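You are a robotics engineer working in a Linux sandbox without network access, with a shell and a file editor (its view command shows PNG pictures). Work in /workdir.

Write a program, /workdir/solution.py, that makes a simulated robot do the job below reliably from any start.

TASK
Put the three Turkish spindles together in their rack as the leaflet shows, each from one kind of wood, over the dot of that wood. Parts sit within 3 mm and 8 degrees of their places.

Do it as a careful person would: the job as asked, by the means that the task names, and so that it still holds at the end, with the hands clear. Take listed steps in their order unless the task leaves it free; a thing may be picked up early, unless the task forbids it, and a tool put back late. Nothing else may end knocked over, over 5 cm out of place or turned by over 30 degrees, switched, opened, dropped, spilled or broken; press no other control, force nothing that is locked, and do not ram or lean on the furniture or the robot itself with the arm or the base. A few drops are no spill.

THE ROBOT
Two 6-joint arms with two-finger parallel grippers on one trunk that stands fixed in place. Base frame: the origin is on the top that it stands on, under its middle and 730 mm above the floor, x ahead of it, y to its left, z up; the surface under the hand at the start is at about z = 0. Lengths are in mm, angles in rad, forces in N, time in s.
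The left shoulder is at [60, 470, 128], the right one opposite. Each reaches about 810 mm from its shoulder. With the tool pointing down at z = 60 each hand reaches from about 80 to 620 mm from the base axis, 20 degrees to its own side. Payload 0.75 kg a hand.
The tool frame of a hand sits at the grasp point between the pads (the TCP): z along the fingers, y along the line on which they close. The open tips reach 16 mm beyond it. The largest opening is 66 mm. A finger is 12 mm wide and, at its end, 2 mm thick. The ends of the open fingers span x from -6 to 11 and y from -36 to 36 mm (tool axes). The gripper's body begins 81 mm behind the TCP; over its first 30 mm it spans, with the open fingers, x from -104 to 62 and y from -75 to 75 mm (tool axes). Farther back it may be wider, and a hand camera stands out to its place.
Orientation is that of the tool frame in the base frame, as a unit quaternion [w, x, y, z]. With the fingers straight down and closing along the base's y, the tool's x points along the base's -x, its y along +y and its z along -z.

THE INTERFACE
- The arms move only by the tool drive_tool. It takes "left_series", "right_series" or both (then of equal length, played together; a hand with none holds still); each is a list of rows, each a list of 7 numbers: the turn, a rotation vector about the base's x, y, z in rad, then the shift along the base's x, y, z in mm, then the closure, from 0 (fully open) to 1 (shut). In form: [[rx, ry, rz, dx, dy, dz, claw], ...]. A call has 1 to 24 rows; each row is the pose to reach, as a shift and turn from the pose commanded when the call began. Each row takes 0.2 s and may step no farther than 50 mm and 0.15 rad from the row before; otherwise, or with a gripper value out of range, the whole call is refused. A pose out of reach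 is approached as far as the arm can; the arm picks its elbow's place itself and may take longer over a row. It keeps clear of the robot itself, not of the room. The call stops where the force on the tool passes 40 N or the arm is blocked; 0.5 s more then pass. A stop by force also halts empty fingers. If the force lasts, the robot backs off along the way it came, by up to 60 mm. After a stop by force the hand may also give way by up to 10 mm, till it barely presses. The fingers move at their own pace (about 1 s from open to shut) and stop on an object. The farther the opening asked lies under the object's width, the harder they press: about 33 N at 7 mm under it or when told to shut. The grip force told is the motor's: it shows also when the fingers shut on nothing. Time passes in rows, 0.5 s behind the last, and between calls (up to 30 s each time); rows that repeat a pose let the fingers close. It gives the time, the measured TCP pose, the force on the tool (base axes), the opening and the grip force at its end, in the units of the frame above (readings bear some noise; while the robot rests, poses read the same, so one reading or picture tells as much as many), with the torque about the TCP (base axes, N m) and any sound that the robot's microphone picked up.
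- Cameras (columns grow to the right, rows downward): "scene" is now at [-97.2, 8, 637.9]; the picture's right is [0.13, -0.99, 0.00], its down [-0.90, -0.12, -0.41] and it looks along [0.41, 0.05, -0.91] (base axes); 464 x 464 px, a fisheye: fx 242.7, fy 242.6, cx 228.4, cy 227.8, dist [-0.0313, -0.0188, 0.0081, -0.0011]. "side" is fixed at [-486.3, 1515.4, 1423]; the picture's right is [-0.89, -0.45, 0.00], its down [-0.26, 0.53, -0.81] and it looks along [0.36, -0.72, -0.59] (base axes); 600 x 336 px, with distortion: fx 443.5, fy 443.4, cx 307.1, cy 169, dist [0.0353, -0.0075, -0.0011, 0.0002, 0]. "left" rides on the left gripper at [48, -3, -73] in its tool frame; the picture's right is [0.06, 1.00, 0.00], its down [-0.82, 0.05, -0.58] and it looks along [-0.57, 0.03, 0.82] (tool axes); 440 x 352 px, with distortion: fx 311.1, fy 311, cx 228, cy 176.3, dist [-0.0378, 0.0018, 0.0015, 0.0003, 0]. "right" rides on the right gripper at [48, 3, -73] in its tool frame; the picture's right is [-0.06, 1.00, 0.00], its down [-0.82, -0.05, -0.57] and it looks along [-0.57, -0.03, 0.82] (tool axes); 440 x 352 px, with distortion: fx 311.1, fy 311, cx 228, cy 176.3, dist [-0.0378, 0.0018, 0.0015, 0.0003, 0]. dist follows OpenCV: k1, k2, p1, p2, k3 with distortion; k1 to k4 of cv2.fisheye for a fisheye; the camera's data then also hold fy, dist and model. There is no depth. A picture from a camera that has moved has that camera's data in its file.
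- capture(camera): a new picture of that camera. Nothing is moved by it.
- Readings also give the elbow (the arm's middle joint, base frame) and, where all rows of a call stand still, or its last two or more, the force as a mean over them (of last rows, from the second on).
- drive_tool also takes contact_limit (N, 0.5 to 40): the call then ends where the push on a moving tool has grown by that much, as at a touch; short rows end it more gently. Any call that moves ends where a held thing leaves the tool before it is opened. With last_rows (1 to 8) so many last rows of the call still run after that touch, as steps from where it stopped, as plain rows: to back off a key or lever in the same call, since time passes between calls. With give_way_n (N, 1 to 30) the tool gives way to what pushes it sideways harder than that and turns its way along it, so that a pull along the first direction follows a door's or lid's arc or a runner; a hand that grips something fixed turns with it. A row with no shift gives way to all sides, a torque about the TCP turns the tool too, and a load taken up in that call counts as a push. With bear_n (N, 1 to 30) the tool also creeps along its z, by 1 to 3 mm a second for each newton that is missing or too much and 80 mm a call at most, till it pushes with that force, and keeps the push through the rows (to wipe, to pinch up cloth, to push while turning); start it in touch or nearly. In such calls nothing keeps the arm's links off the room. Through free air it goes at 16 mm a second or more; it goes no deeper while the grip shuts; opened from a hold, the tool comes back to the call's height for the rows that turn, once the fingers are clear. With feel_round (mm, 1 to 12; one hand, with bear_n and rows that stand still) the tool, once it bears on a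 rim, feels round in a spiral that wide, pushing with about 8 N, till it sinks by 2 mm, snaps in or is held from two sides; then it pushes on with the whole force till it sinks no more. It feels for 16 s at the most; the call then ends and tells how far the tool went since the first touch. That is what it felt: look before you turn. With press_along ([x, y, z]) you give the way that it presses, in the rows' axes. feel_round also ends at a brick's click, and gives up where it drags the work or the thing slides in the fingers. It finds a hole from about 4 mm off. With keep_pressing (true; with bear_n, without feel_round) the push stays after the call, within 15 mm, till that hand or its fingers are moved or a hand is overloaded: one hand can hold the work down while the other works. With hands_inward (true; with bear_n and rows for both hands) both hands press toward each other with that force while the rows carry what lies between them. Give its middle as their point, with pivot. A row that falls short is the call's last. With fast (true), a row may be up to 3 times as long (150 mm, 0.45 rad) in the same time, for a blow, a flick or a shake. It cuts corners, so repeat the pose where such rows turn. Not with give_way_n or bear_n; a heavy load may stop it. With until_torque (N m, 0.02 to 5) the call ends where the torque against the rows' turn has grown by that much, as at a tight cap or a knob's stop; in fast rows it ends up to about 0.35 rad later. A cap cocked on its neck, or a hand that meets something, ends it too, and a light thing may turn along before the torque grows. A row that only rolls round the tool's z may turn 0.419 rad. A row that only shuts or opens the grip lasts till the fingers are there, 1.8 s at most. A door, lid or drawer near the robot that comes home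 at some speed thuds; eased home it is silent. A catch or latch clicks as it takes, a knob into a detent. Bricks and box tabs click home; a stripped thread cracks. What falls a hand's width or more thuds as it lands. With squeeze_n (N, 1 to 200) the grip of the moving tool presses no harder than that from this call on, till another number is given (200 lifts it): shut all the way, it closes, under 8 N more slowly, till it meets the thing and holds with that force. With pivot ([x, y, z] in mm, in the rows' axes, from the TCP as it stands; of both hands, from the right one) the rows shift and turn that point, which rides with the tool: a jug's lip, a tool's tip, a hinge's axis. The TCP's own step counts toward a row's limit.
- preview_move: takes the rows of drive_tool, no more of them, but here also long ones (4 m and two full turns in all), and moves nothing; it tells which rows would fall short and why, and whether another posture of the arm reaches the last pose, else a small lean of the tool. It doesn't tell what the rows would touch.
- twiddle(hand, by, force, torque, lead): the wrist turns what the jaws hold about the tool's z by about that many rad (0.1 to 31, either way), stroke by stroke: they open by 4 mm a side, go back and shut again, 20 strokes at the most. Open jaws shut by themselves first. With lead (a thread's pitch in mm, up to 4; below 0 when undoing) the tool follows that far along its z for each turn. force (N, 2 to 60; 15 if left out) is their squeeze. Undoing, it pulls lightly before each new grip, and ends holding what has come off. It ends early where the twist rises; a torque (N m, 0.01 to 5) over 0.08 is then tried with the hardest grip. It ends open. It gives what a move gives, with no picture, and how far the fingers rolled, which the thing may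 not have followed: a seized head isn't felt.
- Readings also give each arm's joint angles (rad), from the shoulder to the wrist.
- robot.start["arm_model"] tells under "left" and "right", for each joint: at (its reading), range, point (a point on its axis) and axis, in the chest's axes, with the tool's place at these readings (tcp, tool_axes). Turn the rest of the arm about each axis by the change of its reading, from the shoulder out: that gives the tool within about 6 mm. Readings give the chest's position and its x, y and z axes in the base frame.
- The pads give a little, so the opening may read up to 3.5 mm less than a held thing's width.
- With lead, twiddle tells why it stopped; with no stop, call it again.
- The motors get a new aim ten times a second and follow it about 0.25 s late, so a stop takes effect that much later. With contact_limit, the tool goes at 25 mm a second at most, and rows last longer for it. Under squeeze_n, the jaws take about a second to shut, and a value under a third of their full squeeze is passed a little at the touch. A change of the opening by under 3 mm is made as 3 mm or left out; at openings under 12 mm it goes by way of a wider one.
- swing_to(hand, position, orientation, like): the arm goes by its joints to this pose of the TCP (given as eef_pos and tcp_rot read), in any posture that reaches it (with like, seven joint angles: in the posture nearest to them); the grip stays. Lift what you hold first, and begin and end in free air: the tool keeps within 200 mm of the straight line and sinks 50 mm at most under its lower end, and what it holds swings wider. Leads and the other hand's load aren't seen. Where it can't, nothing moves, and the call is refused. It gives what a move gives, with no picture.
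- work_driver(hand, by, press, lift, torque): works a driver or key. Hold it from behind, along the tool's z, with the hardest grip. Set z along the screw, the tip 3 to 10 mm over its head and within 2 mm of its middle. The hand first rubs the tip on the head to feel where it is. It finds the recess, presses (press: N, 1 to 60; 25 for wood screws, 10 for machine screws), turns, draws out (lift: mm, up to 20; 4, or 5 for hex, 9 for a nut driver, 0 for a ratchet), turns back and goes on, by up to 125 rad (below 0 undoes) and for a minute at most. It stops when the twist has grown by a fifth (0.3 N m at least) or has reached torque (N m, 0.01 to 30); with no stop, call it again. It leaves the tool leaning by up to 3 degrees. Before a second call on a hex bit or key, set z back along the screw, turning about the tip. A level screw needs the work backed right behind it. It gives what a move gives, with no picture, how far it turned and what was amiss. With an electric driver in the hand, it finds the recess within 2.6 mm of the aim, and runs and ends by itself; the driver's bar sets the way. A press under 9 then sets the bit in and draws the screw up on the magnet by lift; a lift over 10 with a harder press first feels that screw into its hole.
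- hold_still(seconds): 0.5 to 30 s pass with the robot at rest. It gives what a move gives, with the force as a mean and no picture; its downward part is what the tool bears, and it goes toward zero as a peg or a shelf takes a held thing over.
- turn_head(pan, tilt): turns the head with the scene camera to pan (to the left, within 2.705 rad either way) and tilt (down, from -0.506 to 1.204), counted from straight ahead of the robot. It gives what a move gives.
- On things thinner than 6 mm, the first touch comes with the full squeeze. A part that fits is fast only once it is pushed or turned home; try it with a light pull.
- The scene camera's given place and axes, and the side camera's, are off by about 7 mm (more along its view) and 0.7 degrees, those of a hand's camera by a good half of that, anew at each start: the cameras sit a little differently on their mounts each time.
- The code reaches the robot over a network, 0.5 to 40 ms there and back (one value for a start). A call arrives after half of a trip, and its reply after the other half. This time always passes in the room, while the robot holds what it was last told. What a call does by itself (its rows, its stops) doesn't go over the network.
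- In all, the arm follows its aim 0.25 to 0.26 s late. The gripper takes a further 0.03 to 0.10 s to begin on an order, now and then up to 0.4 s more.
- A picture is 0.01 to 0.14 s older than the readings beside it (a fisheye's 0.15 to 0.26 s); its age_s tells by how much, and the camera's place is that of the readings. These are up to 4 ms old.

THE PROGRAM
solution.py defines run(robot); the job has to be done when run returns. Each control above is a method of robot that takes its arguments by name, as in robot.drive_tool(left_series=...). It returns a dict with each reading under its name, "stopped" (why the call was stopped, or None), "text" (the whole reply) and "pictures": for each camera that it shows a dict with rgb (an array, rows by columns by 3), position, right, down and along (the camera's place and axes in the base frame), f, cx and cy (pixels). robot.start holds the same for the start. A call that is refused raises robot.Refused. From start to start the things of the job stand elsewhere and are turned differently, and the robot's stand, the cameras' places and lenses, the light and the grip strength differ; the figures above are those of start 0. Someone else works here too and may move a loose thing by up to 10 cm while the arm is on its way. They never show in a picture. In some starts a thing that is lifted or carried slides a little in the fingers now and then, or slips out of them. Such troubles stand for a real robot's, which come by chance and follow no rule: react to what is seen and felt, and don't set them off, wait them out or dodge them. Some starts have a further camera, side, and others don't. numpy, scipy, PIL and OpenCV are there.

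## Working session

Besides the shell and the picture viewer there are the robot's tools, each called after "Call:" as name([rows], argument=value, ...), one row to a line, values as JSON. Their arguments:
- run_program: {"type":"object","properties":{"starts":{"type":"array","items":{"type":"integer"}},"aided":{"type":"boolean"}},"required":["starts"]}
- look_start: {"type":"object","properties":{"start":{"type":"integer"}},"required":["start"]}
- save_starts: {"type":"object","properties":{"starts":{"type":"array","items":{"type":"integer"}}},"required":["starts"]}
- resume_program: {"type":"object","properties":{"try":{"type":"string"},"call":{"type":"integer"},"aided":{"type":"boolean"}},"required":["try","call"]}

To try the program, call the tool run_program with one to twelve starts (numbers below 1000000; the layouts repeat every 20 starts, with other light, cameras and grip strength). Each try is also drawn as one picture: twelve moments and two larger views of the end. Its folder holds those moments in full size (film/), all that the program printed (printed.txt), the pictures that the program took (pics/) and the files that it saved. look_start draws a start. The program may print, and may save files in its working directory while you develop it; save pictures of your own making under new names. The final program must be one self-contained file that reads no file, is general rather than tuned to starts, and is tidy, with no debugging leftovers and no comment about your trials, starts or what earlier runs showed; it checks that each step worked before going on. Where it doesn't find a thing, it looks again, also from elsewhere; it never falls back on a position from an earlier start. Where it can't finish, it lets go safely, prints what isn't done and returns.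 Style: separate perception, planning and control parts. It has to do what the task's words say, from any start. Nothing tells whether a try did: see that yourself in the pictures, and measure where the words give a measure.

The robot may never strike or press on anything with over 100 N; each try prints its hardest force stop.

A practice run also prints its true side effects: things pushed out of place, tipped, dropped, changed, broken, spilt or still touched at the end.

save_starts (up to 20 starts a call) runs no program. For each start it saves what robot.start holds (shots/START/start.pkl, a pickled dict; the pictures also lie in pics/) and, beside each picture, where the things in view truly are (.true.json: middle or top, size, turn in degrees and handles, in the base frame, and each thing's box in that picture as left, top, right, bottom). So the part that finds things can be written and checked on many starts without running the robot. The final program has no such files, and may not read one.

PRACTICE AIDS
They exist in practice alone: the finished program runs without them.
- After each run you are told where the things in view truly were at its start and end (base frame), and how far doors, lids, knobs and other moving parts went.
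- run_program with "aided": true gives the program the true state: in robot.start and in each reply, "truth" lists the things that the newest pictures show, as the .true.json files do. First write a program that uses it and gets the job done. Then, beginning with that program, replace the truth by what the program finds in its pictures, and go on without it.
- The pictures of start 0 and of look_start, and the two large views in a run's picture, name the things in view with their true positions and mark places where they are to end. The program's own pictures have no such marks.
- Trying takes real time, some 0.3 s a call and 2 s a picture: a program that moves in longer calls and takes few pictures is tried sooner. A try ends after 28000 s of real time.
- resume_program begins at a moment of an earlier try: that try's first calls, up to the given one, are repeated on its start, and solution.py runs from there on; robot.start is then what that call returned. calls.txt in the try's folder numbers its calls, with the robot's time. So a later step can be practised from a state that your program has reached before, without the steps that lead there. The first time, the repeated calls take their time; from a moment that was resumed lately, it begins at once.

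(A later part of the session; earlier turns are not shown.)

```bash
cd /workdir; cat w/src/e_plan.py w/src/f_arm.py w/src/g_job.py
```

```text
# =============================================================================
# Planning
# =============================================================================

def box_spheres(x, y, z):
    """Spheres (x, y, z, radius) that cover a box with some millimetres to spare."""
    axes = [np.linspace(low + 7, high - 7, math.ceil((high - low - 14) / 18) + 1)
            for low, high in (x, y, z)]
    return [(*centre, 13.0) for centre in itertools.product(*axes)]


PALM_SPHERES = np.array([*box_spheres((-28, 28), (-75, 75), (-111, -81)),
                         *box_spheres((-104, -28), (-24, 24), (-125, -81)),
                         *box_spheres((28, 68), (-24, 24), (-111, -62)),
                         *((0, 0, z, 45) for z in (-135, -165, -200))])
FINGER_SPHERES = np.array([(x, y, 16 - back, 0.7 + 0.05 * back)
                           for back in (0, 4, 9, 15, 22, 30, 39, 49, 60, 72)
                           for x in np.linspace(-1.45 - 0.372 * back, 8.4 + 0.195 * back, 3)
                           for y in (0, 2.1 + 0.436 * back)])
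FINGER_ROOM = 7.0


@dataclass
class Grasp:
    """The tool's pose on a part, the width that it grips and how little it is liked."""
    tool: np.ndarray
    width: float
    cost: float
    approach: tuple = (0.0, 0.0, 1.0)

    @property
    def opening(self):
        return self.width + 2 * FINGER_ROOM


@dataclass
class Reach:
    """A posture that has a part at a pose; turn takes the part's frame to the grasp's."""
    cost: float
    posture: np.ndarray
    turn: np.ndarray


@dataclass
class Plan:
    """One pick and place. The goal is in the rack's frame or, for a relay, in the world's."""
    side: str
    grasp: Grasp
    pick: Reach
    place: Reach
    goal: np.ndarray
    relay: bool

    @property
    def cost(self):
        return self.grasp.cost + self.pick.cost + self.place.cost


def bar_grasp(half, along, depth, tilt, lean=0, cost=0.0):
    """Grips a bar across y from above, the fingertips down to a depth below its top."""
    tilt, lean = math.radians(tilt), math.radians(lean)
    height = half[2] - depth + 5 * abs(math.sin(tilt)) + (half[1] + FINGER_ROOM) * abs(math.sin(lean))
    tool = (shift(along, -height * math.tan(lean), height) @ rot_x(lean) @ rot_y(-tilt) @ TOOL_DOWN
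            @ shift(*-FINGERTIP))
    return Grasp(tool, 2 * half[1], cost + 2 * tilt ** 2 + 4 * abs(lean), tuple(rot_x(lean)[:3, 2]))


def final_grasps(kind):
    """The grasps in which a part can be put into the spindle."""
    if kind == 'thick arm':
        return [bar_grasp(THICK_HALF, along, 16, tilt, cost=abs(along) / 40)
                for along in (0, -8) for tilt in (0, 10, 20, 30, -10, -20)]
    if kind == 'thin arm':
        return [bar_grasp(THIN_HALF, -26, 6.8, tilt) for tilt in (0, 10, 20, 30)]
    return [Grasp(shift(z=KNOB_MIDDLE) @ rot_y(math.radians(tilt)) @ TOOL_DOWN
                  @ shift(-FINGERTIP[0], 0, beyond - FINGERTIP[2]), 2 * KNOB_RADIUS,
                  abs(tilt - 68) / 20 + (6 - beyond) / 3)
            for tilt in (62, 68, 74) for beyond in (6, 3.5)]


def relay_grasps(kind):
    """The grasps in which a part can be carried to a handier place on the table."""
    if kind == 'shaft':
        return []
    half, depth = (THICK_HALF, 16) if kind == 'thick arm' else (THIN_HALF, 6.8)
    leans = (0, 12, -12, 24, -24, 34, -34) if kind == 'thick arm' else (0,)
    return [bar_grasp(half, along, depth, tilt, lean, abs(along) / 40)
            for along in (0, -24, 24) for tilt in (0, 20, 40, -20, -40) for lean in leans]


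def symmetries(kind):
    if kind == 'shaft':
        return [rot_z(math.radians(spin)) for spin in range(0, 360, 10)]
    return [np.eye(4), rot_x(math.pi), rot_y(math.pi), rot_z(math.pi)]


def seat(kind, cradle):
    """A part's place in the rack's frame."""
    middle = shift(0, cradle, PLATE_TOP + THICK_HALF[2])
    return {'thick arm': middle @ rot_z(math.pi / 2), 'thin arm': middle,
            'shaft': middle @ shift(z=THICK_HALF[2] - SHAFT_SHOULDER)}[kind]


def posture_cost(q):
    """How ill a posture suits: near a joint's end, a straight wrist or a stretched elbow."""
    margin = min((q - JOINT_LOW).min(), (JOINT_HIGH - q).min())
    wrist, elbow = abs(q[4]), q[2] - ELBOW_BEND
    if margin < 0.12 or wrist < 0.25 or elbow < 0.55:
        return math.inf
    return (2 * max(0.5 - margin, 0) + 3 * max(0.6 - wrist, 0) + 2 * max(1.0 - elbow, 0)
            + 0.1 * abs(q[3]) + 0.05 * abs(q[5]))


class Planner:
    """Chooses grasps, viewpoints and ways that keep clear of all that the scene knows."""

    def __init__(self, scene):
        self.scene = scene

    def obstacles(self, *but):
        return [(body.shape, inverse(body.pose())) for body in self.scene.bodies() if body not in but]

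    @staticmethod
    def room(spheres, obstacles):
        """Each sphere's distance from the table and the obstacles, up to about 50 mm."""
        room = spheres[:, 2] - spheres[:, 3]
        for shape, back in obstacles:
            points = apply(back, spheres[:, :3])
            near = np.linalg.norm(points, axis=1) - spheres[:, 3] < shape.radius + 50
            if near.any():
                room[near] = np.minimum(room[near], shape.distance(points[near]) - spheres[near, 3])
        return room

    def clearance(self, hand, q, opening, obstacles, load=None):
        """The room round the fingers with their load, and round the rest of the arm."""
        links = hand.links(q)
        finger = FINGER_SPHERES + (0, opening / 2, 0, 0)
        near = [finger, finger * (1, -1, 1, 1)]
        if load is not None:
            points = apply(load.local, np.vstack([load.shape.corners[::2], load.shape.core]))
            near.append(np.c_[points, np.full(len(points), 2.0)])
        local = np.vstack([*near, PALM_SPHERES])
        forearm = np.c_[np.linspace(links[2][:3, 3], links[3][:3, 3], 7), np.full(7, 42.0)]
        room = self.room(np.vstack([np.c_[apply(links[-1], local[:, :3]), local[:, 3]], forearm]),
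                         obstacles)
        count = len(local) - len(PALM_SPHERES)
        return room[:count].min(), room[count:].min()

    def reach(self, hand, grasp, pose, turns, obstacles, before=()):
        """The best way to have a part at a pose in a grasp, and at shifts of it before."""
        options = []
        for turn in turns:
            tool = pose @ turn @ grasp.tool
            if tool[2, 2] < -0.15 and abs(tool[2, 1]) < 0.82:
                options += [(posture_cost(q), q, turn, tool) for q in hand.postures(tool)]
        best = None
        for cost, q, turn, tool in sorted(options, key=lambda option: option[0]):
            if cost >= (best.cost if best else math.inf):
                break
            postures = [q, *(hand.posture_near(shift(*offset) @ tool, q) for offset in before)]
            if any(posture is None for posture in postures):
                continue
            rooms = np.array([self.clearance(hand, posture, grasp.opening, obstacles)
                              for posture in postures])
            cost = max(map(posture_cost, postures)) + max(15 - rooms[:, 1].min(), 0) / 10
            if rooms.min() > 0 and cost < (best.cost if best else math.inf):
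                best = Reach(cost, q, turn)
        return best

    def pick_reach(self, hand, part, pose, grasp, obstacles):
        """The fingers must close level on a part that lies on the table."""
        turns = [turn for turn in symmetries(part.kind)
                 if abs((pose @ turn)[2, 1]) < (0.1 if part.kind == 'shaft' else 0.5)]
        return self.reach(hand, grasp, pose, turns, obstacles, [(0, 0, 25), (0, 0, 60)])

    def direct(self, part, pose, goal, places):
        """The best plan that takes a part from a pose straight into the spindle."""
        obstacles, best = self.obstacles(part), None
        for side, grasp, place in places:
            if best and grasp.cost + place.cost >= best.cost:
                break
            pick = self.pick_reach(self.scene.hands[side], part, pose, grasp, obstacles)
            if pick and (best is None or grasp.cost + place.cost + pick.cost < best.cost):
                best = Plan(side, grasp, pick, place, goal, False)
        return best

    def plan(self, part, goal):
        """Plans the next move of a part toward its seat, by way of the table if need be."""
        rack = self.scene.rack.pose()
        turns = [np.eye(4)] if part.kind == 'thin arm' else symmetries(part.kind)
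        before = {'thick arm': [(0, 0, 40)], 'shaft': [(0, 0, 50), (0, 0, 115)],
                  'thin arm': [rack[:3, 0] * -72, rack[:3, 0] * -72 + (0, 0, 40)]}[part.kind]
        obstacles = self.obstacles(part)
        places = [(side, grasp, self.reach(hand, grasp, rack @ goal, turns, obstacles, before))
                  for side, hand in self.scene.hands.items() for grasp in final_grasps(part.kind)]
        places = sorted((place for place in places if place[2]),
                        key=lambda place: place[1].cost + place[2].cost)
        direct = self.direct(part, part.pose(), goal, places)
        if direct and direct.cost < 2.5:
            return direct
        relay, cost = self.relay(part, goal, places)
        if direct and direct.cost < cost + 1.5:
            return direct
        if relay is None:
            raise Trouble(f'no hand can take the {part} where it lies')
        return relay

    def spots(self, part):
        """Free places on the table where a bar lies flat."""
        obstacles = self.obstacles(part, self.scene.board)
        half = THICK_HALF if part.kind == 'thick arm' else THIN_HALF
        outline = [(x, 0, 0) for x in np.linspace(-half[0], half[0], 7)]
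        for x, y, yaw in itertools.product((115, 210), (0, -70, 70, 150, 230), range(0, 180, 45)):
            pose = shift(x, y) @ rot_z(math.radians(yaw))
            floors = {self.scene.floor_at(apply(pose, (a, b, 0))) for a in (-50, 50) for b in (-30, 30)}
            pose = shift(z=max(floors) + half[2]) @ pose
            spheres = np.c_[apply(pose, outline) + (0, 0, 25), np.full(7, 10.0)]
            if len(floors) == 1 and self.room(spheres, obstacles).min() > 12:
                yield pose

    def relay(self, part, goal, places):
        """The best move to a spot from which a direct plan exists, and that plan's cost."""
        obstacles = self.obstacles(part)
        picks = [(side, grasp, self.pick_reach(hand, part, part.pose(), grasp, obstacles))
                 for side, hand in self.scene.hands.items() for grasp in relay_grasps(part.kind)]
        picks = sorted((pick for pick in picks if pick[2]),
                       key=lambda pick: pick[1].cost + pick[2].cost)[:8]
        best, best_cost, onward_cost = None, math.inf, math.inf
        for spot in self.spots(part) if picks else ():
            onward = self.direct(part, spot, goal, places)
            for side, grasp, pick in picks if onward else ():
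                place = self.reach(self.scene.hands[side], grasp, spot, symmetries(part.kind),
                                   obstacles, [(0, 0, 50)])
                if place:
                    plan = Plan(side, grasp, pick, place, spot, True)
                    if plan.cost + onward.cost < best_cost:
                        best, best_cost, onward_cost = plan, plan.cost + onward.cost, onward.cost
        return best, onward_cost

    def hover(self, hand, tool, near, load=None, least=45):
        """A pose above the tool's from which the arm can swing freely, with its posture."""
        obstacles, best = self.obstacles(load), None
        inward = unit((shoulder(hand.side) - tool[:3, 3]) * (1, 1, 0))
        for rise in (0, 35, 70, 105):
            for back in (0, 0.3, 0.6):
                pose = shift(*(inward * back * rise + (0, 0, least + rise))) @ tool
                q = hand.posture_near(pose, near)
                if q is not None and posture_cost(q) < math.inf:
                    room = min(self.clearance(hand, q, hand.opening, obstacles, load))
                    if room > 24:
                        return pose, q
                    if best is None or room > best[0]:
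                        best = room, pose, q
        if best is None:
            raise Trouble(f'the {hand.side} hand has no room to come and go')
        return best[1:]

    def route(self, hand, goal, load=None):
        """Postures to swing through on the way to a goal."""
        obstacles, start = self.obstacles(load), hand.joints.readings

        def room(q):
            return min(self.clearance(hand, q, hand.opening, obstacles, load))

        ends = [(q, room(q)) for q in (start, goal)]

        def free(a, b):
            for q in np.linspace(a, b, math.ceil(abs(a - b).max() / 0.05) + 2)[1:-1]:
                needed = min(30, *(end_room - 3 + 40 * abs(q - end).max() for end, end_room in ends))
                if room(q) < needed or hand.links(q)[-1][0, 3] < 60:
                    return False
            return True

        def raised(q, lift):
            return q - (0, lift, 0, 0, 0, 0)

        routes = [[], *([raised((start + goal) / 2, lift)] for lift in (0.15, 0.3)),
                  *([raised(start, lift), raised(goal, lift)] for lift in (0.15, 0.3, 0.45, 0.6))]
        for vias in routes:
            if all(free(a, b) for a, b in zip([start, *vias], [*vias, goal])):
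                return [*vias, goal]
        raise Trouble(f'the {hand.side} hand has no free way')

    def viewpoints(self, hand, points, distance, but=None):
        """Postures from which the hand's camera sees the points well, the best first."""
        target, obstacles, options = points.mean(0), self.obstacles(), []
        hiders = self.obstacles(but)
        sight = hand.camera.local[:3, :3] @ unit(np.array([0, -0.16, 1]))
        for azimuth, tilt in itertools.product(range(0, 360, 20), (-20, 0, 20)):
            tool = rot_z(math.radians(azimuth)) @ rot_y(-math.radians(tilt)) @ TOOL_DOWN
            eye = target - tool[:3, :3] @ sight * distance
            tool[:3, 3] = eye - tool[:3, :3] @ hand.camera.local[:3, 3]
            q = min(hand.postures(tool), key=posture_cost, default=None)
            if q is None or posture_cost(q) == math.inf or tool[0, 3] < 90:
                continue
            if min(self.clearance(hand, q, FULL_OPENING, obstacles)) > 28:
                hidden = np.zeros(len(points), bool)
                for shape, back in hiders:
                    hidden |= shape.hides(apply(back, eye), apply(back, points))
                options.append((posture_cost(q) + 6 * hidden.mean() + abs(tilt) / 100, q))
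        return sorted(options, key=lambda option: option[0])


# =============================================================================
# Control
# =============================================================================

class Arm:
    """Moves one arm by true poses, making up for its joints' sag and friction."""

    def __init__(self, robot, hand):
        self.robot, self.hand, self.side = robot, hand, hand.side
        self.trim = {1: np.zeros(6), -1: np.zeros(6)}
        self.claw = 0.0
        self._read(robot.start)
        self.command = tool_pose(self.side, self.q)

    @property
    def q(self):
        return self.hand.joints.readings

    def pose(self):
        return self.hand.tool.pose()

    def _read(self, reply):
        w, x, y, z = reply[f'{self.side}_tcp_rot']
        pose = frame(Rotation.from_quat([x, y, z, w]).as_matrix(), reply[f'{self.side}_eef_pos'])
        coarse = np.delete(reply[f'{self.side}_joint angles'], 2)
        self.hand.moved_to(min(joint_solutions(self.side, pose), default=coarse,
                               key=lambda q: abs(q - coarse).sum()))
        self.hand.opening = reply[f'{self.side}_width']

    def _lag(self, q, directions):
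        """How far the joints rest from their command after moving these ways (0: relaxed)."""
        elbow = UPPER_ARM * math.sin(q[1] + ELBOW_BEND)
        load = abs(10 * elbow + 12 * (elbow + FOREARM * math.sin(q[1] + q[2]))) / 1000
        rising = np.array([-3, 3, -1.5, -2.5, -4, -4]) / 1000 + self.trim[1]
        falling = np.array([3, 9 + 4.6 * load, 15, 3.5, 5, 4]) / 1000 + self.trim[-1]
        return (rising + falling) / 2 + directions * (rising - falling) / 2

    def _drive(self, commands):
        """Plays joint commands, one for each row."""
        poses = []
        for q in commands:
            last, pose = poses[-1] if poses else self.command, tool_pose(self.side, q)
            distance, angle = gap(last, pose)
            count = math.ceil(max(distance / 48, angle / 0.14, 1))
            poses += [blend(last, pose, (k + 1) / count) for k in range(count)]
        for first in range(0, len(poses), 24):
            origin, batch = self.command, poses[first:first + 24]
            rows = [[*untwist(pose @ inverse(origin))[:3].tolist(),
                     *(pose[:3, 3] - origin[:3, 3]).tolist(), self.claw] for pose in batch]
            reply = self.robot.drive_tool(**{f'{self.side}_series': rows})
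            self._read(reply)
            self.command = batch[-1]
            if reply['stopped'] or 'out of reach' in reply['text']:
                self.command = tool_pose(self.side, self.q - self._lag(self.q, 0))
                raise Trouble(f'the {self.side} arm was stopped: {reply["stopped"]}')

    def swing(self, goal):
        """Goes to a posture by the joints, through free air."""
        command = goal - self._lag(goal, np.sign(goal - self.q))
        pose = tool_pose(self.side, command)
        x, y, z, w = Rotation.from_matrix(pose[:3, :3]).as_quat().tolist()
        try:
            reply = self.robot.swing_to(hand=self.side, position=pose[:3, 3].tolist(),
                                        orientation=[w, x, y, z],
                                        like=np.insert(command, 2, 0).tolist())
        except self.robot.Refused:
            if abs(goal - self.q).max() < 0.3:
                raise Trouble(f'the {self.side} arm finds no way') from None
            self.swing((self.q + goal) / 2)
            self.swing(goal)
            return
        self._read(reply)
        self.command = pose
        if reply['stopped'] or abs(self.q - goal).max() > 0.3:
            self.command = tool_pose(self.side, self.q - self._lag(self.q, 0))
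            raise Trouble(f'the {self.side} arm did not arrive: {reply["stopped"]}')

    def glide(self, *targets, pace=8.0, free=True):
        """Moves along straight lines through these poses, at a pace in mm for each row.

        Where the way is free, what the joints fall short by is learned as friction.
        """
        path, start = [self.q], self.pose()
        for target in targets:
            distance, angle = gap(start, target)
            count = math.ceil(max(distance / pace, angle / 0.06, 1))
            for k in range(count):
                q = self.hand.posture_near(blend(start, target, (k + 1) / count), path[-1])
                if q is None or abs(q - path[-1]).max() > 0.5:
                    raise Trouble(f'the {self.side} arm cannot follow a straight line here')
                path.append(q)
            start = target
        moves = np.diff(path, axis=0)
        directions = np.sign(moves) * (abs(moves) * len(moves) > 0.0004)
        commands = [q - self._lag(q, way) for q, way in zip(path, [directions[0], *directions])]
        self._drive([*commands, *commands[-1:] * 3, path[-1] - self._lag(path[-1], 0)]
                    if free else [*commands, commands[-1]])
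        if free:
            miss = (self.q - path[-1]).clip(-0.006, 0.006)
            for way in (1, -1):
                learned = self.trim[way] + 0.8 * miss * (directions[-1] == way)
                self.trim[way] = learned.clip(-0.025, 0.025)

    def settle(self, target, point=FINGERTIP, tolerance=0.3, tries=5):
        """Glides to a pose until a point of the tool is there; returns what it still misses by."""
        for _ in range(tries):
            self.glide(target)
            miss = np.linalg.norm(apply(self.pose(), point) - apply(target, point))
            if miss < tolerance and gap(self.pose(), target)[1] < 0.006:
                break
        return miss

    def relax(self):
        """Takes the push off whatever the hand touches."""
        self._drive([self.q - self._lag(self.q, 0)])

    def grip(self, opening):
        """Moves the fingers, with the arm relaxed; an opening of 0 grips."""
        self.relax()
        self.claw = 1 - opening / FULL_OPENING
        self._drive([self.q - self._lag(self.q, 0)] * 6)

    def picture(self, masked=True):
        camera = self.hand.camera
        picture = Picture(self.robot.capture(camera=self.side)['pictures'][self.side], camera)
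        if masked:
            picture.mask_out([apply(inverse(camera.local), polygon)
                              for polygon in finger_silhouettes(self.hand.opening)])
        return picture


# =============================================================================
# The job
# =============================================================================

class Job:
    def __init__(self, robot):
        self.robot = robot
        self.scene = Scene()
        self.planner = Planner(self.scene)
        self.arms = {side: Arm(robot, hand) for side, hand in self.scene.hands.items()}
        self.head = Node(self.scene.belief, None, np.eye(4), doubt(0.012, (6, 6, 10)))
        self.head_aimed = False

    # ----- moving about -----

    def travel(self, arm, posture, load=None):
        for other in self.arms.values():
            if other is not arm:
                self.park(other)
        for q in self.planner.route(arm.hand, posture, load):
            arm.swing(q)

    def park(self, arm):
        pose = shift(260, -440 * MIRROR[arm.side], 300) @ TOOL_DOWN
        posture = joint_solutions(arm.side, pose)[0]
        if abs(arm.q - posture).max() > 0.1:
            for q in self.planner.route(arm.hand, posture):
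                arm.swing(q)

    # ----- looking -----

    def overview(self):
        """A picture from the head, with both arms out of the way."""
        for arm in self.arms.values():
            self.park(arm)
        if not self.head_aimed:
            self.robot.turn_head(pan=0.0, tilt=0.95)
        data = self.robot.capture(camera='scene')['pictures']['scene']
        if not self.head_aimed:
            axes = Rotation.from_matrix(np.c_[data['right'], data['down'], data['along']])
            self.head.local, self.head_aimed = frame(axes.as_matrix(), data['position']), True
        return Picture(data, self.head)

    def get_to_know_hand(self, arm):
        """Learns the camera's place from the fingers, then the arm's errors from the rack."""
        scene, hand = self.scene, arm.hand
        for opening in (66, 46, 26, 66):
            arm.grip(opening)
            scene.calibrate(arm.picture(masked=False), hand)
        seen = []
        for y in (120, 0, 120, 40):
            points = apply(scene.rack.pose(), [(0, -y * MIRROR[arm.side], PLATE_TOP + 1)])
            options = self.planner.viewpoints(hand, points, 200)
            _, posture = min(options, key=lambda option: option[0] - min(
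                [np.linalg.norm((option[1] - q) * (1, 1, 1, 1, 1, 0.5)) for q in seen], default=0))
            self.travel(arm, posture)
            seen.append(posture)
            scene.observe(arm.picture(), scene.rack)
```

```bash
cd /workdir; cat w/dev.py w/exp1.py w/exp2.py w/build.sh w/plot.py w/mont.py w/zoom.py; cat runs/009_start5/calls.txt | head -60
```

```text
# ---------------- development harness ----------------
import pickle, time, traceback
np.set_printoptions(precision=2, suppress=True, linewidth=200)
LOG = []; SHOT = [0]
class Recorder:
    def __init__(self, robot):
        self._r = robot; self.start = robot.start; self.Refused = robot.Refused; self.truth = {}; self.last = robot.start
        LOG.append(('start', {}, robot.start)); self._truth(robot.start)
    def _truth(self, r):
        for t in r.get('truth') or []: self.truth[t['name']] = t
    def __getattr__(self, name):
        def call(**kw):
            try: r = getattr(self._r, name)(**kw)
            except self.Refused as e:
                LOG.append((name, kw, None)); print('REFUSED', name, e); raise
            LOG.append((name, kw, r)); self._truth(r)
            if name != 'capture': self.last = r
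            if r.get('stopped'): print('STOPPED', r['stopped'])
            return r
        return call
def overlay(picture, shape, fit, occ, label, fname=None):
    im = cv2.resize(picture.rgb[..., ::-1], None, fx=1.5, fy=1.5, interpolation=cv2.INTER_CUBIC)
    if fit is not None:
        o = Outline(picture, shape, fit.pose, occ)
        for u in o.pixels: cv2.circle(im, tuple(np.int32(((u + .5) * 1.5 - .5) * 16)), 11, (0, 255, 0), -1, cv2.LINE_AA, 4)
    cv2.putText(im, label, (4, im.shape[0] - 8), 0, 0.55, (0, 255, 255), 1, cv2.LINE_AA)
    cv2.imwrite(fname or f'o{len(LOG):04d}_{SHOT[0]}.jpg', im); SHOT[0] += 1
def dump(): pickle.dump(LOG, open('log.pkl', 'wb'))
def run(robot):
    robot = Recorder(robot); job = Job(robot); sc = job.scene
    cal = Scene.calibrate
    def calibrate(self, picture, hand):
        f = match(picture, finger_shape(hand.opening), inverse(camera_mount(hand.side)), adjoint(camera_mount(hand.side)) @ np.diag([.002]*3+[4,4,7]), [], 8000)
        print(hand.side, hand.opening, 'sup %.2f' % f.support, untwist(inverse(camera_mount(hand.side)) @ inverse(f.pose)) * [1000,1000,1000,1,1,1], cal(self, picture, hand))
    Scene.calibrate = calibrate
    try:
        p = job.overview()
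        for b in (sc.rack, sc.board, sc.stand):
            t = time.time(); print(b, sc.search_furniture(p, b), untwist(b.pose()), round(time.time() - t, 1))
        for arm in job.arms.values():
            job.get_to_know_hand(arm)
            print(arm.side, arm.hand.joints.offsets * 1000, 'palm', untwist(arm.hand.palm.local), 'cam', untwist(inverse(camera_mount(arm.side)) @ arm.hand.camera.local))
            sg = -MIRROR[arm.side]
            for x, y in ((200, 100), (200, 330), (440, 330), (440, 100)):
                o = job.planner.viewpoints(arm.hand, np.array([[x, y * sg, 20.]]), 300)
                if not o: print('no view', x, y); continue
                job.travel(arm, o[0][1]); arm.picture(); LOG.append(('state', {}, pickle.dumps((arm.side, arm.hand.camera.pose(), arm.hand.camera.local, sc.rack.pose(), sc.board.pose(), sc.stand.pose()))))
            if arm.side == 'right':
                # touch test and settling test
                T = shift(120, -120, 60) @ rot_z(0.8) @ TOOL_DOWN
                job.travel(arm, min(arm.hand.postures(shift(z=100) @ T), key=posture_cost)); arm.glide(T, pace=20)
                for d in ((0,0,-20),(1,0,-20),(1,1,-20),(1,1,-21),(0,0,-20),(0.5,0,-20),(0.5,-3,-19)):
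                    G = shift(*d) @ T; e = []
                    for k in range(4): arm.glide(G); e.append((arm.pose()[:3, 3] - G[:3, 3]).round(1))
                    print(d, *e)
                for z in range(8, -10, -2):
                    arm.glide(shift(z=z + 16 - 60) @ T, free=False); print(z, apply(arm.pose(), [(3.5, 33, 16), (3.5, -33, 16)])[:, 2], robot.last['right_ft_force'])
                arm.glide(shift(z=100) @ T, pace=20)
        print(untwist(sc.rack.pose()), robot.truth['spindle rack']['centre'])
    except Exception: traceback.print_exc(file=__import__('sys').stdout)
    dump()
def run(robot):
    robot = Recorder(robot); job = Job(robot); out = []
    arm = job.arms['right']; job.park(job.arms['left'])
    T = shift(290, -80, 190) @ TOOL_DOWN
    q0 = min(arm.hand.postures(T), key=posture_cost); arm.swing(q0)
    mid = q0 - arm._lag(q0, 0); amp = np.array([12, 30, 22, 14, 16, 16]) / 1000
    def go(tag, cs):
        arm._drive(cs); out.append((tag, robot.last['time_s'], cs[-1] - q0, arm.q - q0, np.delete(robot.last['right_joint angles'], 2) - q0, cs[0] - q0))
    go('init', [mid - amp * 1.5] * 5)
    for k in np.linspace(-1, 1, 41): go('up', [mid + amp * k] * 3)
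    for k in np.linspace(1, -1, 41): go('down', [mid + amp * k] * 3)
    for rep in range(3):
        for sg in (1, -1):
            go('jump', [mid + sg * amp * (0.8 + 0.1 * rep)])
            for i in range(4): go('hold', [mid + sg * amp * (0.8 + 0.1 * rep)])
            c = arm.q - arm._lag(arm.q, 0)
            for i in range(3): go('relax', [c])
    pickle.dump(out, open('id.pkl', 'wb'))
#!/bin/bash
# usage: build.sh [extra files]  -> solution.py
cd /workdir; cat w/src/*.py > w/core.py; cat w/core.py "$@" > solution.py; python -c "import ast;ast.parse(open('solution.py').read())"
import numpy as np,cv2
def plot(series,size=(480,300),title=''):
    im=np.full((size[1],size[0],3),255,np.uint8); al=np.vstack([np.c_[x,y] for x,y,_ in series]); lo,hi=al.min(0),al.max(0)+1e-9
    f=lambda p:np.int32(np.c_[30+(p[:,0]-lo[0])/(hi[0]-lo[0])*(size[0]-40),size[1]-20-(p[:,1]-lo[1])/(hi[1]-lo[1])*(size[1]-40)])
    for x,y,c in series:
        P=f(np.c_[x,y]); cv2.polylines(im,[P],False,c,1,cv2.LINE_AA)
        for p in P: cv2.circle(im,tuple(p),2,c,-1)
    cv2.putText(im,f'{title} x {lo[0]:.1f}..{hi[0]:.1f} y {lo[1]:.1f}..{hi[1]:.1f}',(4,12),0,.42,(0,0,0),1); return im
import sys,cv2,numpy as np
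out=sys.argv[1]; cols=int(sys.argv[2]); sc=float(sys.argv[3]); fs=sys.argv[4:]
ims=[]
for f in fs:
    rot=f.endswith('@'); f=f.rstrip('@')
    i=cv2.imread(f)
    if rot: i=np.ascontiguousarray(i[::-1,::-1])
    i=cv2.resize(i,None,fx=sc,fy=sc,interpolation=cv2.INTER_CUBIC)
    cv2.putText(i,f.split('/')[-1][:-4],(3,14),0,0.5,(0,255,255),1); ims.append(i)
H=max(i.shape[0] for i in ims); W=max(i.shape[1] for i in ims)
rows=(len(ims)+cols-1)//cols
M=np.zeros((rows*H,cols*W,3),np.uint8)
for k,i in enumerate(ims): M[k//cols*H:k//cols*H+i.shape[0],k%cols*W:k%cols*W+i.shape[1]]=i
cv2.imwrite(out,M)
import sys,cv2,numpy as np
f,out=sys.argv[1:3]; x0,y0,x1,y1,s=map(int,sys.argv[3:8]); g=float(sys.argv[8]) if len(sys.argv)>8 else 1
i=cv2.imread(f)[y0:y1,x0:x1]; i=(255*(i/255.)**g).astype(np.uint8)
i=cv2.resize(i,None,fx=s,fy=s,interpolation=cv2.INTER_CUBIC)
for x in range((x0+19)//20*20,x1,20):
    X=int((x-x0+.5)*s); cv2.line(i,(X,0),(X,8),(0,255,255),1); cv2.putText(i,str(x),(X-12,20),0,0.4,(0,255,255),1)
    for y in range((y0+19)//20*20,y1,20): cv2.circle(i,(X,int((y-y0+.5)*s)),1,(255,255,0),-1)
for y in range((y0+19)//20*20,y1,20):
    Y=int((y-y0+.5)*s); cv2.line(i,(0,Y),(8,Y),(0,255,255),1); cv2.putText(i,str(y),(10,Y+4),0,0.4,(0,255,255),1)
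cv2.imwrite(out,i)
1 1.7 s swing_to
2 2.8 s swing_to
3 4.3 s drive_tool
4 5.4 s drive_tool
5 6.6 s drive_tool
6 7.7 s drive_tool
7 8.8 s drive_tool
8 10.0 s drive_tool
9 11.1 s drive_tool
10 12.2 s drive_tool
11 13.4 s drive_tool
12 14.5 s drive_tool
13 15.7 s drive_tool
14 16.8 s drive_tool
15 17.9 s drive_tool
16 19.1 s drive_tool
17 20.2 s drive_tool
18 21.4 s drive_tool
19 22.5 s drive_tool
20 23.6 s drive_tool
21 24.8 s drive_tool
22 25.9 s drive_tool
23 27.1 s drive_tool
24 28.2 s drive_tool
25 29.3 s drive_tool
26 30.5 s drive_tool
27 31.6 s drive_tool
28 32.7 s drive_tool
29 33.9 s drive_tool
30 35.0 s drive_tool
31 36.1 s drive_tool
32 37.3 s drive_tool
33 38.4 s drive_tool
34 39.6 s drive_tool
35 40.7 s drive_tool
36 41.8 s drive_tool
37 43.0 s drive_tool
38 44.1 s drive_tool
39 45.2 s drive_tool
40 46.4 s drive_tool
41 47.5 s drive_tool
42 48.7 s drive_tool
43 49.8 s drive_tool
44 50.9 s drive_tool
45 52.1 s drive_tool
46 53.2 s drive_tool
47 54.4 s drive_tool
48 55.5 s drive_tool
49 56.6 s drive_tool
50 57.8 s drive_tool
51 58.9 s drive_tool
52 60.0 s drive_tool
53 61.2 s drive_tool
54 62.3 s drive_tool
55 63.5 s drive_tool
56 64.6 s drive_tool
57 65.7 s drive_tool
58 66.9 s drive_tool
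59 68.0 s drive_tool
60 69.2 s drive_tool
```

View /workdir/start0/pics/000_scene.png

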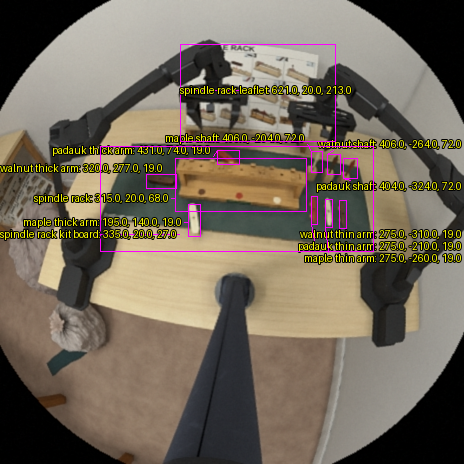

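View /workdir/start0/pics/000_side.png

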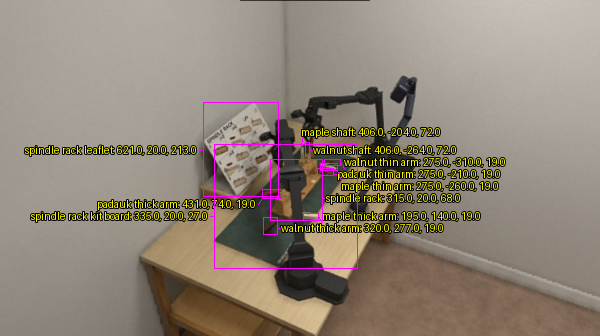

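```bash
cd /workdir; cat > w/an10.py <<'E'
import pickle,sys
sys.path.insert(0,'w'); from core import *
np.set_printoptions(precision=1,suppress=True,linewidth=200)
o=pickle.load(open('runs/009_start5/id.pkl','rb'))
for tag,t,c,q,j,f in o[:83]:
    print(f'{tag:5s}', (c*1000).round(1), (q*1000).round(1), (j*1000).round(1))
E
python w/an10.py
```

```text
init  [-18.  -67.  -39.7 -21.5 -24.5 -24. ] [-16.4 -25.9 -25.4 -19.7 -19.6 -22.5] [-17.  -23.5 -27.5 -19.  -18.6 -24. ]
up    [-12.  -52.  -28.8 -14.5 -16.5 -16. ] [-15.  -25.8 -21.8 -14.7 -20.2 -23.1] [-15.  -23.5 -24.5 -16.  -18.6 -24. ]
up    [-11.4 -50.5 -27.6 -13.8 -15.7 -15.2] [-14.8 -26.5 -20.4 -14.7 -20.9 -22.8] [-15.  -23.5 -22.5 -16.  -18.6 -24. ]
up    [-10.8 -49.  -26.6 -13.1 -14.9 -14.4] [-14.6 -28.5 -14.2 -11.3 -23.  -22.6] [-15.  -25.5 -19.5 -12.  -18.6 -24. ]
up    [-10.2 -47.5 -25.4 -12.4 -14.1 -13.6] [-11.1 -26.2 -17.7 -12.5 -12.8 -11.1] [-12.  -25.5 -19.5 -12.  -13.6 -13. ]
up    [ -9.6 -46.  -24.4 -11.7 -13.3 -12.8] [-11.3 -27.3 -16.6 -11.4 -14.4 -13.3] [-12.  -25.5 -19.5 -12.  -13.6 -12. ]
up    [ -9.  -44.5 -23.2 -11.  -12.5 -12. ] [-10.6 -26.2 -17.9 -12.5 -12.5 -10.6] [-12.  -25.5 -19.5 -12.  -13.6 -12. ]
up    [ -8.4 -43.  -22.2 -10.3 -11.7 -11.2] [-10.4 -26.4 -17.6 -12.5 -12.6 -10.5] [-10.  -25.5 -19.5 -12.  -13.6 -12. ]
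up    [ -7.8 -41.5 -21.1  -9.6 -10.9 -10.4] [ -9.6 -27.8 -15.  -12.6 -13.9  -9.6] [-10.  -25.5 -17.5 -12.  -13.6 -12. ]
up    [ -7.2 -40.  -20.   -8.9 -10.1  -9.6] [ -9.6 -26.5 -13.7  -5.7 -12.3 -11.6] [-10.  -25.5 -15.5  -5.  -13.6 -12. ]
up    [ -6.6 -38.5 -18.9  -8.2  -9.3  -8.8] [ -9.3 -27.5  -4.8  -7.1 -14.  -11.3] [-10.  -25.5  -8.5  -5.  -13.6 -12. ]
up    [ -6.  -37.  -17.7  -7.5  -8.5  -8. ] [ -9.9 -26.9  -5.4  -5.3 -13.  -11.9] [-10.  -25.5  -6.5  -5.  -13.6 -12. ]
up    [ -5.4 -35.5 -16.7  -6.8  -7.7  -7.2] [ -8.7 -27.3  -2.2  -6.4 -14.1 -10.7] [-10.  -25.5  -5.5  -5.  -13.6 -12. ]
up    [ -4.8 -34.  -15.5  -6.1  -6.9  -6.4] [ -8.4 -27.2  -1.   -6.4 -15.4 -10.4] [-10.  -25.5  -3.5  -5.  -14.6 -12. ]
up    [ -4.2 -32.5 -14.5  -5.4  -6.1  -5.6] [ -6.5 -27.    0.3  -6.5 -16.9 -10.5] [ -7.  -25.5  -1.5  -5.  -14.6 -10. ]
up    [ -3.6 -31.  -13.3  -4.7  -5.3  -4.8] [ -6.3 -28.    1.8  -4.1 -13.6 -10.3] [ -7.  -25.5  -1.5  -3.  -11.6 -10. ]
up    [ -3.  -29.5 -12.3  -4.   -4.5  -4. ] [ -6.5 -26.1  -0.4  -3.4 -10.5 -10.4] [ -7.  -25.5  -1.5  -3.  -11.6 -10. ]
up    [ -2.4 -28.  -11.1  -3.3  -3.7  -3.2] [ -6.  -26.2   0.7  -1.7 -10.5  -9.9] [ -7.  -25.5  -1.5  -2.   -9.6 -10. ]
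up    [ -1.8 -26.5 -10.1  -2.6  -2.9  -2.4] [ -4.3 -26.6   0.9  -1.8 -10.3  -8.3] [ -5.  -23.5  -1.5  -2.   -9.6  -8. ]
up    [ -1.2 -25.   -9.   -1.9  -2.1  -1.6] [ -4.5 -21.6   1.3  -0.7  -5.8  -8.5] [ -3.  -18.5  -1.5  -2.   -2.6  -8. ]
up    [ -0.6 -23.5  -7.9  -1.2  -1.3  -0.8] [ -3.4 -19.8  -1.1  -1.7  -3.4  -9.4] [ -3.  -18.5  -3.5  -2.   -2.6  -8. ]
up    [  0.  -22.   -6.8  -0.5  -0.5   0. ] [ -2.6 -19.2  -0.3  -0.2  -3.8   1.4] [ -3.  -18.5  -1.5   0.   -2.6   0. ]
up    [  0.6 -20.5  -5.6   0.2   0.3   0.8] [ -0.4 -15.3  -0.6  -0.8   1.5   3.6] [ -1.  -14.5  -1.5   0.    2.4   2. ]
up    [  1.2 -19.   -4.6   0.9   1.1   1.6] [ -1.  -14.7  -0.8   0.9   2.1   3. ] [ -1.  -13.5  -1.5   0.    2.4   2. ]
up    [  1.8 -17.5  -3.4   1.6   1.9   2.4] [  1.3 -16.2   3.4   0.9  -0.6   5.3] [  0.  -13.5   0.5   2.    2.4   4. ]
up    [  2.4 -16.   -2.4   2.3   2.7   3.2] [  2.  -15.1   2.4  -0.1   1.    6. ] [  0.  -13.5   0.5   2.    2.4   4. ]
up    [  3.  -14.5  -1.2   3.    3.5   4. ] [ 1.1 -9.5  1.6  2.   4.4  5.1] [ 0.  -7.5  0.5  2.   4.4  4. ]
up    [  3.6 -13.   -0.2   3.7   4.3   4.8] [  2.7 -10.1   2.9   2.    3.7   6.7] [ 2.  -7.5  0.5  2.   4.4  6. ]
up    [  4.2 -11.5   1.    4.4   5.1   5.6] [ 3.5 -6.2  3.   2.5  6.9  7.5] [ 4.  -4.5  0.5  2.   6.4  7. ]
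up    [  4.8 -10.    2.    5.1   5.9   6.4] [ 3.8 -6.   3.5  2.5  6.3  7.8] [ 4.  -4.5  0.5  2.   7.4  7. ]
up    [ 5.4 -8.5  3.1  5.8  6.7  7.2] [ 5.  -4.1  6.2  3.9  7.1  9. ] [ 4.  -4.5  5.5  5.   7.4  7. ]
up    [ 6.  -7.   4.2  6.5  7.5  8. ] [ 5.1 -4.6  8.   3.9  5.8  9. ] [ 6.  -4.5  7.5  5.   7.4  7. ]
up    [ 6.6 -5.5  5.3  7.2  8.3  8.8] [ 6.7 -1.3  8.8  4.4  9.  10.6] [7.  0.5 7.5 5.  9.4 9. ]
up    [ 7.2 -4.   6.5  7.9  9.1  9.6] [ 6.8 -1.8 10.2  7.1  7.3 10.7] [7.  0.5 7.5 7.  9.4 9. ]
up    [ 7.8 -2.5  7.5  8.6  9.9 10.4] [ 6.5  4.3  9.8  8.3 11.5 10.4] [ 7.   6.5  7.5  7.  13.4  9. ]
up    [ 8.4 -1.   8.7  9.3 10.7 11.2] [ 7.3  5.2 10.   8.3 10.3 11.2] [ 7.   7.5  7.5  7.  13.4  9. ]
up    [ 9.   0.5  9.7 10.  11.5 12. ] [ 8.3  7.3  7.6  9.1 13.4 12.1] [ 7.   7.5  7.5 10.  13.4  9. ]
up    [ 9.6  2.  10.9 10.7 12.3 12.8] [ 8.4  7.7 11.   9.8 12.3 12.2] [ 7.  11.5  7.5 10.  14.4  9. ]
up    [10.2  3.5 11.9 11.4 13.1 13.6] [ 9.   8.1 12.2  8.8 12.5 10.8] [ 7.  11.5  8.5 10.  14.4  9. ]
up    [10.8  5.  13.1 12.1 13.9 14.4] [ 7.8 10.3 17.  12.7 14.6 11.6] [ 7.  11.5 15.5 12.  14.4  9. ]
up    [11.4  6.5 14.1 12.8 14.7 15.2] [ 8.2 10.  18.5 12.7 13.4 12. ] [ 7.  11.5 17.5 14.  13.4  9. ]
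up    [12.   8.  15.2 13.5 15.5 16. ] [ 8.7 12.4 20.4 12.5 13.7 10.5] [ 9.  14.5 17.5 14.  14.4  9. ]
down  [12.   8.  15.2 13.5 15.5 16. ] [ 9.3 13.5 19.4 11.5 15.3 11.1] [ 9.  14.5 17.5 14.  16.4  9. ]
down  [11.4  6.5 14.1 12.8 14.7 15.2] [ 9.8 13.4 18.3 12.2 19.2 11.6] [ 9.  14.5 15.5 14.  20.4  9. ]
down  [10.8  5.  13.1 12.1 13.9 14.4] [ 9.9 13.7 18.2 12.3 19.  11.7] [ 9.  14.5 15.5 14.  20.4  9. ]
down  [10.2  3.5 11.9 11.4 13.1 13.6] [10.2 13.9 18.3 12.3 18.8 12. ] [ 9.  14.5 15.5 14.  20.4  9. ]
down  [ 9.6  2.  10.9 10.7 12.3 12.8] [10.2 14.3 17.2 12.3 19.4 11.9] [ 9.  16.5 15.5 14.  20.4  9. ]
down  [ 9.   0.5  9.7 10.  11.5 12. ] [ 9.3 13.4 17.8 13.5 13.5 11.1] [ 9.  16.5 14.5 14.  14.4  9. ]
down  [ 8.4 -1.   8.7  9.3 10.7 11.2] [ 9.3 13.9 16.7 13.5 14.1 11. ] [ 9.  16.5 14.5 14.  14.4  9. ]
down  [ 7.8 -2.5  7.5  8.6  9.9 10.4] [10.  14.3 12.6 12.8 15.  11.7] [ 9.  16.5 10.5 14.  16.4  9. ]
down  [ 7.2 -4.   6.5  7.9  9.1  9.6] [ 9.7 13.7 12.8 12.  12.7 11.5] [ 9.  16.5 10.5 12.  14.4  9. ]
down  [ 6.6 -5.5  5.3  7.2  8.3  8.8] [ 8.3 13.7 10.7 11.2 12.1 10.1] [ 7.  16.5  7.5 12.  14.4  9. ]
down  [ 6.  -7.   4.2  6.5  7.5  8. ] [ 7.4 13.3 10.6 12.2 10.9  9.2] [ 7.  16.5  5.5 12.  14.4  9. ]
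down  [ 5.4 -8.5  3.1  5.8  6.7  7.2] [ 7.3 13.7  7.  11.5 11.4 11.1] [ 7.  16.5  3.5 12.  14.4  9. ]
down  [  4.8 -10.    2.    5.1   5.9   6.4] [ 5.8 13.8  5.8 11.5 12.5  9.7] [ 6.  16.5  1.5 12.  14.4  7. ]
down  [  4.2 -11.5   1.    4.4   5.1   5.6] [ 5.8 13.8  4.7  3.5 11.3  9.8] [ 6.  16.5  1.5  3.  14.4  7. ]
down  [  3.6 -13.   -0.2   3.7   4.3   4.8] [ 5.7 14.8  2.5  3.5 12.5  9.6] [ 6.  16.5  0.5  3.  13.4  7. ]
down  [  3.  -14.5  -1.2   3.    3.5   4. ] [ 5.1 14.   3.   4.5 11.   9.1] [ 6.  14.5  0.5  3.  13.4  7. ]
down  [  2.4 -16.   -2.4   2.3   2.7   3.2] [ 5.4 13.2  1.2  3.8 10.9  9.4] [ 6.  14.5 -1.5  3.  13.4  7. ]
down  [  1.8 -17.5  -3.4   1.6   1.9   2.4] [ 5.1 13.9 -1.2  3.8 12.6  9.1] [ 6.  14.5 -3.5  3.  13.4  7. ]
down  [  1.2 -19.   -4.6   0.9   1.1   1.6] [ 4.6 12.4  3.7  2.6 -0.7  8.5] [ 4.  14.5  0.5  3.   0.4  7. ]
down  [  0.6 -20.5  -5.6   0.2   0.3   0.8] [ 4.3 12.2  3.9  2.6 -0.7 10.2] [ 4.  14.5  1.5  3.   0.4  7. ]
down  [  0.  -22.   -6.8  -0.5  -0.5   0. ] [ 3.5 12.1  3.1  2.6  0.2  9.5] [ 4.  13.5  1.5  3.   0.4  7. ]
down  [ -0.6 -23.5  -7.9  -1.2  -1.3  -0.8] [ 3.6 10.7  4.1  1.8 -2.2  1.5] [ 2.  13.5  1.5  3.  -0.6 -1. ]
down  [ -1.2 -25.   -9.   -1.9  -2.1  -1.6] [ 2.2  9.5  4.9  2.8 -3.5  0.1] [ 2.  13.5  0.5  3.  -0.6 -1. ]
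down  [ -1.8 -26.5 -10.1  -2.6  -2.9  -2.4] [ 2.3  7.6  5.5  2.1 -4.9  0.2] [ 2.  11.5 -1.5  3.  -0.6 -1. ]
down  [ -2.4 -28.  -11.1  -3.3  -3.7  -3.2] [ 0.6 10.9 -4.1  3.1 -0.3 -1.4] [ 0.  11.5 -5.5  3.  -0.6 -1. ]
down  [ -3.  -29.5 -12.3  -4.   -4.5  -4. ] [ 0.1 10.1 -3.9  1.4 -0.7  0.1] [-1.  11.5 -5.5  3.  -0.6 -1. ]
down  [ -3.6 -31.  -13.3  -4.7  -5.3  -4.8] [-2.5  9.2 -4.2  2.4 -1.2 -2.5] [-3.  11.5 -5.5  2.  -0.6 -3. ]
down  [ -4.2 -32.5 -14.5  -5.4  -6.1  -5.6] [-2.3  9.  -5.2 -6.5 -0.6 -2.2] [-3.   9.5 -5.5 -5.  -0.6 -3. ]
down  [ -4.8 -34.  -15.5  -6.1  -6.9  -6.4] [-3.7  5.  -4.6 -4.1 -5.2 -3.6] [-3.   6.5 -6.5 -5.  -4.6 -3. ]
down  [ -5.4 -35.5 -16.7  -6.8  -7.7  -7.2] [-4.   3.2 -7.4 -5.5 -6.  -4. ] [ -5.    6.5 -10.5  -5.   -4.6  -5. ]
down  [ -6.  -37.  -17.7  -7.5  -8.5  -8. ] [-4.9  2.3 -7.3 -4.5 -6.9 -4.8] [ -5.    4.5 -12.5  -5.   -4.6  -5. ]
down  [ -6.6 -38.5 -18.9  -8.2  -9.3  -8.8] [ -4.2   3.3 -10.7  -6.2  -5.7  -4.2] [ -5.    4.5 -12.5  -5.   -4.6  -5. ]
down  [ -7.2 -40.  -20.   -8.9 -10.1  -9.6] [ -7.3  -1.  -11.   -4.8  -7.2  -5.2] [ -7.    0.5 -15.5  -5.   -4.6  -7. ]
down  [ -7.8 -41.5 -21.1  -9.6 -10.9 -10.4] [ -7.3  -1.  -14.   -5.5  -6.9  -5.2] [ -8.    0.5 -15.5  -5.   -6.6  -7. ]
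down  [ -8.4 -43.  -22.2 -10.3 -11.7 -11.2] [ -8.2  -1.3 -21.1  -5.8  -6.8  -8.2] [ -8.    0.5 -22.5  -5.   -4.6  -8. ]
down  [ -9.  -44.5 -23.2 -11.  -12.5 -12. ] [ -8.8  -1.5 -21.7  -4.8  -7.6  -6.8] [ -8.   -0.5 -24.5  -5.   -6.6  -8. ]
down  [ -9.6 -46.  -24.4 -11.7 -13.3 -12.8] [ -8.5  -1.4 -23.6  -4.8  -5.9  -6.5] [ -8.   -0.5 -24.5  -5.   -6.6  -8. ]
down  [-10.2 -47.5 -25.4 -12.4 -14.1 -13.6] [ -8.4  -4.9 -20.7 -12.4 -12.1  -6.4] [ -8.   -2.5 -24.5 -12.   -9.6  -8. ]
down  [-10.8 -49.  -26.6 -13.1 -14.9 -14.4] [ -8.6  -4.7 -22.4 -12.3 -10.6  -6.6] [ -8.   -2.5 -24.5 -12.   -9.6  -8. ]
down  [-11.4 -50.5 -27.6 -13.8 -15.7 -15.2] [ -7.9  -4.6 -25.8 -12.9 -10.1 -15.9] [ -8.   -4.5 -27.5 -12.   -9.6 -17. ]
down  [-12.  -52.  -28.8 -14.5 -16.5 -16. ] [ -7.8  -6.4 -24.6 -13.6 -12.2 -13.8] [ -8.   -4.5 -27.5 -12.   -9.6 -17. ]
```

```bash
cd /workdir; cat > w/an11.py <<'E'
import pickle,sys
sys.path.insert(0,'w'); from core import *
np.set_printoptions(precision=1,suppress=True,linewidth=200)
L=pickle.load(open('runs/008_start5/log.pkl','rb'))
k=0
for i,(n,kw,r) in enumerate(L):
    if n=='capture':
        cam=kw['camera']; 
        st=L[i+1][0]=='state'
        if st or cam=='scene':
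            cv2.imwrite(f'/tmp/s{k:02d}_{i}_{cam}.png',r['pictures'][cam]['rgb'][...,::-1]); k+=1
            if st: s=pickle.loads(L[i+1][2]); print(i,s[0],s[1][:3,3],s[1][:3,2])
E
rm -f /tmp/s0*.png; python w/an11.py; python w/mont.py w/a.png 3 1.0 /tmp/s0*.png; cat shots/5/pics/*scene.true.json | head -60
```

```text
26 left [170.7 225.8 290.2] [ 0.1 -0.6 -0.8]
29 left [ 97.3 408.2 290.6] [ 0.5 -0.3 -0.8]
32 left [314.5 368.2 291.6] [ 0.5 -0.2 -0.8]
35 left [335.6 179.1 290.8] [ 0.5 -0.3 -0.8]
59 right [ 128.3 -207.3  289.5] [ 0.3  0.5 -0.8]
62 right [  76.1 -365.3  290.1] [ 0.5  0.2 -0.8]
65 right [ 314.4 -367.   291.5] [ 0.6  0.2 -0.8]
68 right [ 335.2 -176.6  291. ] [ 0.5  0.3 -0.8]
{"time_s": 0.0, "things": [{"name": "walnut thick arm", "centre": [438.0, 268.0, 19.0], "size": [96.0, 22.0, 20.0], "yaw": 90.0, "tilt": 0, "foot_top_z": [9.0, 29.0], "box": [129, 258, 156, 268]}, {"name": "walnut thin arm", "centre": [275.0, -360.0, 19.0], "size": [16.0, 96.0, 8.0], "yaw": -90.0, "tilt": 0, "foot_top_z": [15.0, 23.0], "box": [326, 280, 341, 307]}, {"name": "walnut shaft", "centre": [406.0, -314.0, 72.0], "size": [15.0, 15.0, 126.0], "yaw": -90.0, "tilt": 1, "foot_top_z": [9.0, 135.0], "box": [312, 239, 321, 257]}, {"name": "padauk thick arm", "centre": [445.0, 25.0, 19.0], "size": [96.0, 22.0, 20.0], "yaw": 2.0, "tilt": 0, "foot_top_z": [9.0, 29.0], "box": [207, 247, 215, 269]}, {"name": "padauk thin arm", "centre": [275.0, -260.0, 19.0], "size": [16.0, 96.0, 8.0], "yaw": -90.0, "tilt": 0, "foot_top_z": [15.0, 23.0], "box": [299, 284, 311, 312]}, {"name": "padauk shaft", "centre": [404.0, -374.0, 72.0], "size": [15.0, 15.0, 126.0], "yaw": -90.0, "tilt": 1, "foot_top_z": [9.0, 135.0], "box": [328, 239, 336, 256]}, {"name": "maple thick arm", "centre": [259.0, 297.0, 19.0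], "size": [96.0, 22.0, 20.0], "yaw": 48.0, "tilt": 0, "foot_top_z": [9.0, 29.0], "box": [114, 295, 137, 320]}, {"name": "maple thin arm", "centre": [275.0, -310.0, 19.0], "size": [16.0, 96.0, 8.0], "yaw": -90.0, "tilt": 0, "foot_top_z": [15.0, 23.0], "box": [312, 281, 327, 309]}, {"name": "maple shaft", "centre": [406.0, -254.0, 72.0], "size": [15.0, 15.0, 126.0], "yaw": -90.0, "tilt": 1, "foot_top_z": [9.0, 135.0], "box": [295, 241, 303, 259]}, {"name": "spindle rack", "centre": [315.0, -30.0, 68.0], "size": [360.0, 100.0, 117.0], "yaw": -90.0, "tilt": 0, "foot_top_z": [9.0, 126.0], "box": [163, 263, 295, 308]}, {"name": "spindle rack kit board", "centre": [335.0, -30.0, 27.0], "size": [880.0, 330.0, 54.0], "yaw": -90.0, "tilt": 0, "foot_top_z": [0.0, 54.0], "box": [82, 242, 375, 331]}, {"name": "spindle rack leaflet", "centre": [621.0, -30.0, 213.0], "size": [420.0, 193.0, 265.0], "yaw": -90.0, "tilt": 0, "foot_top_z": [80.0, 345.0], "box": [158, 140, 289, 232]}]}
```

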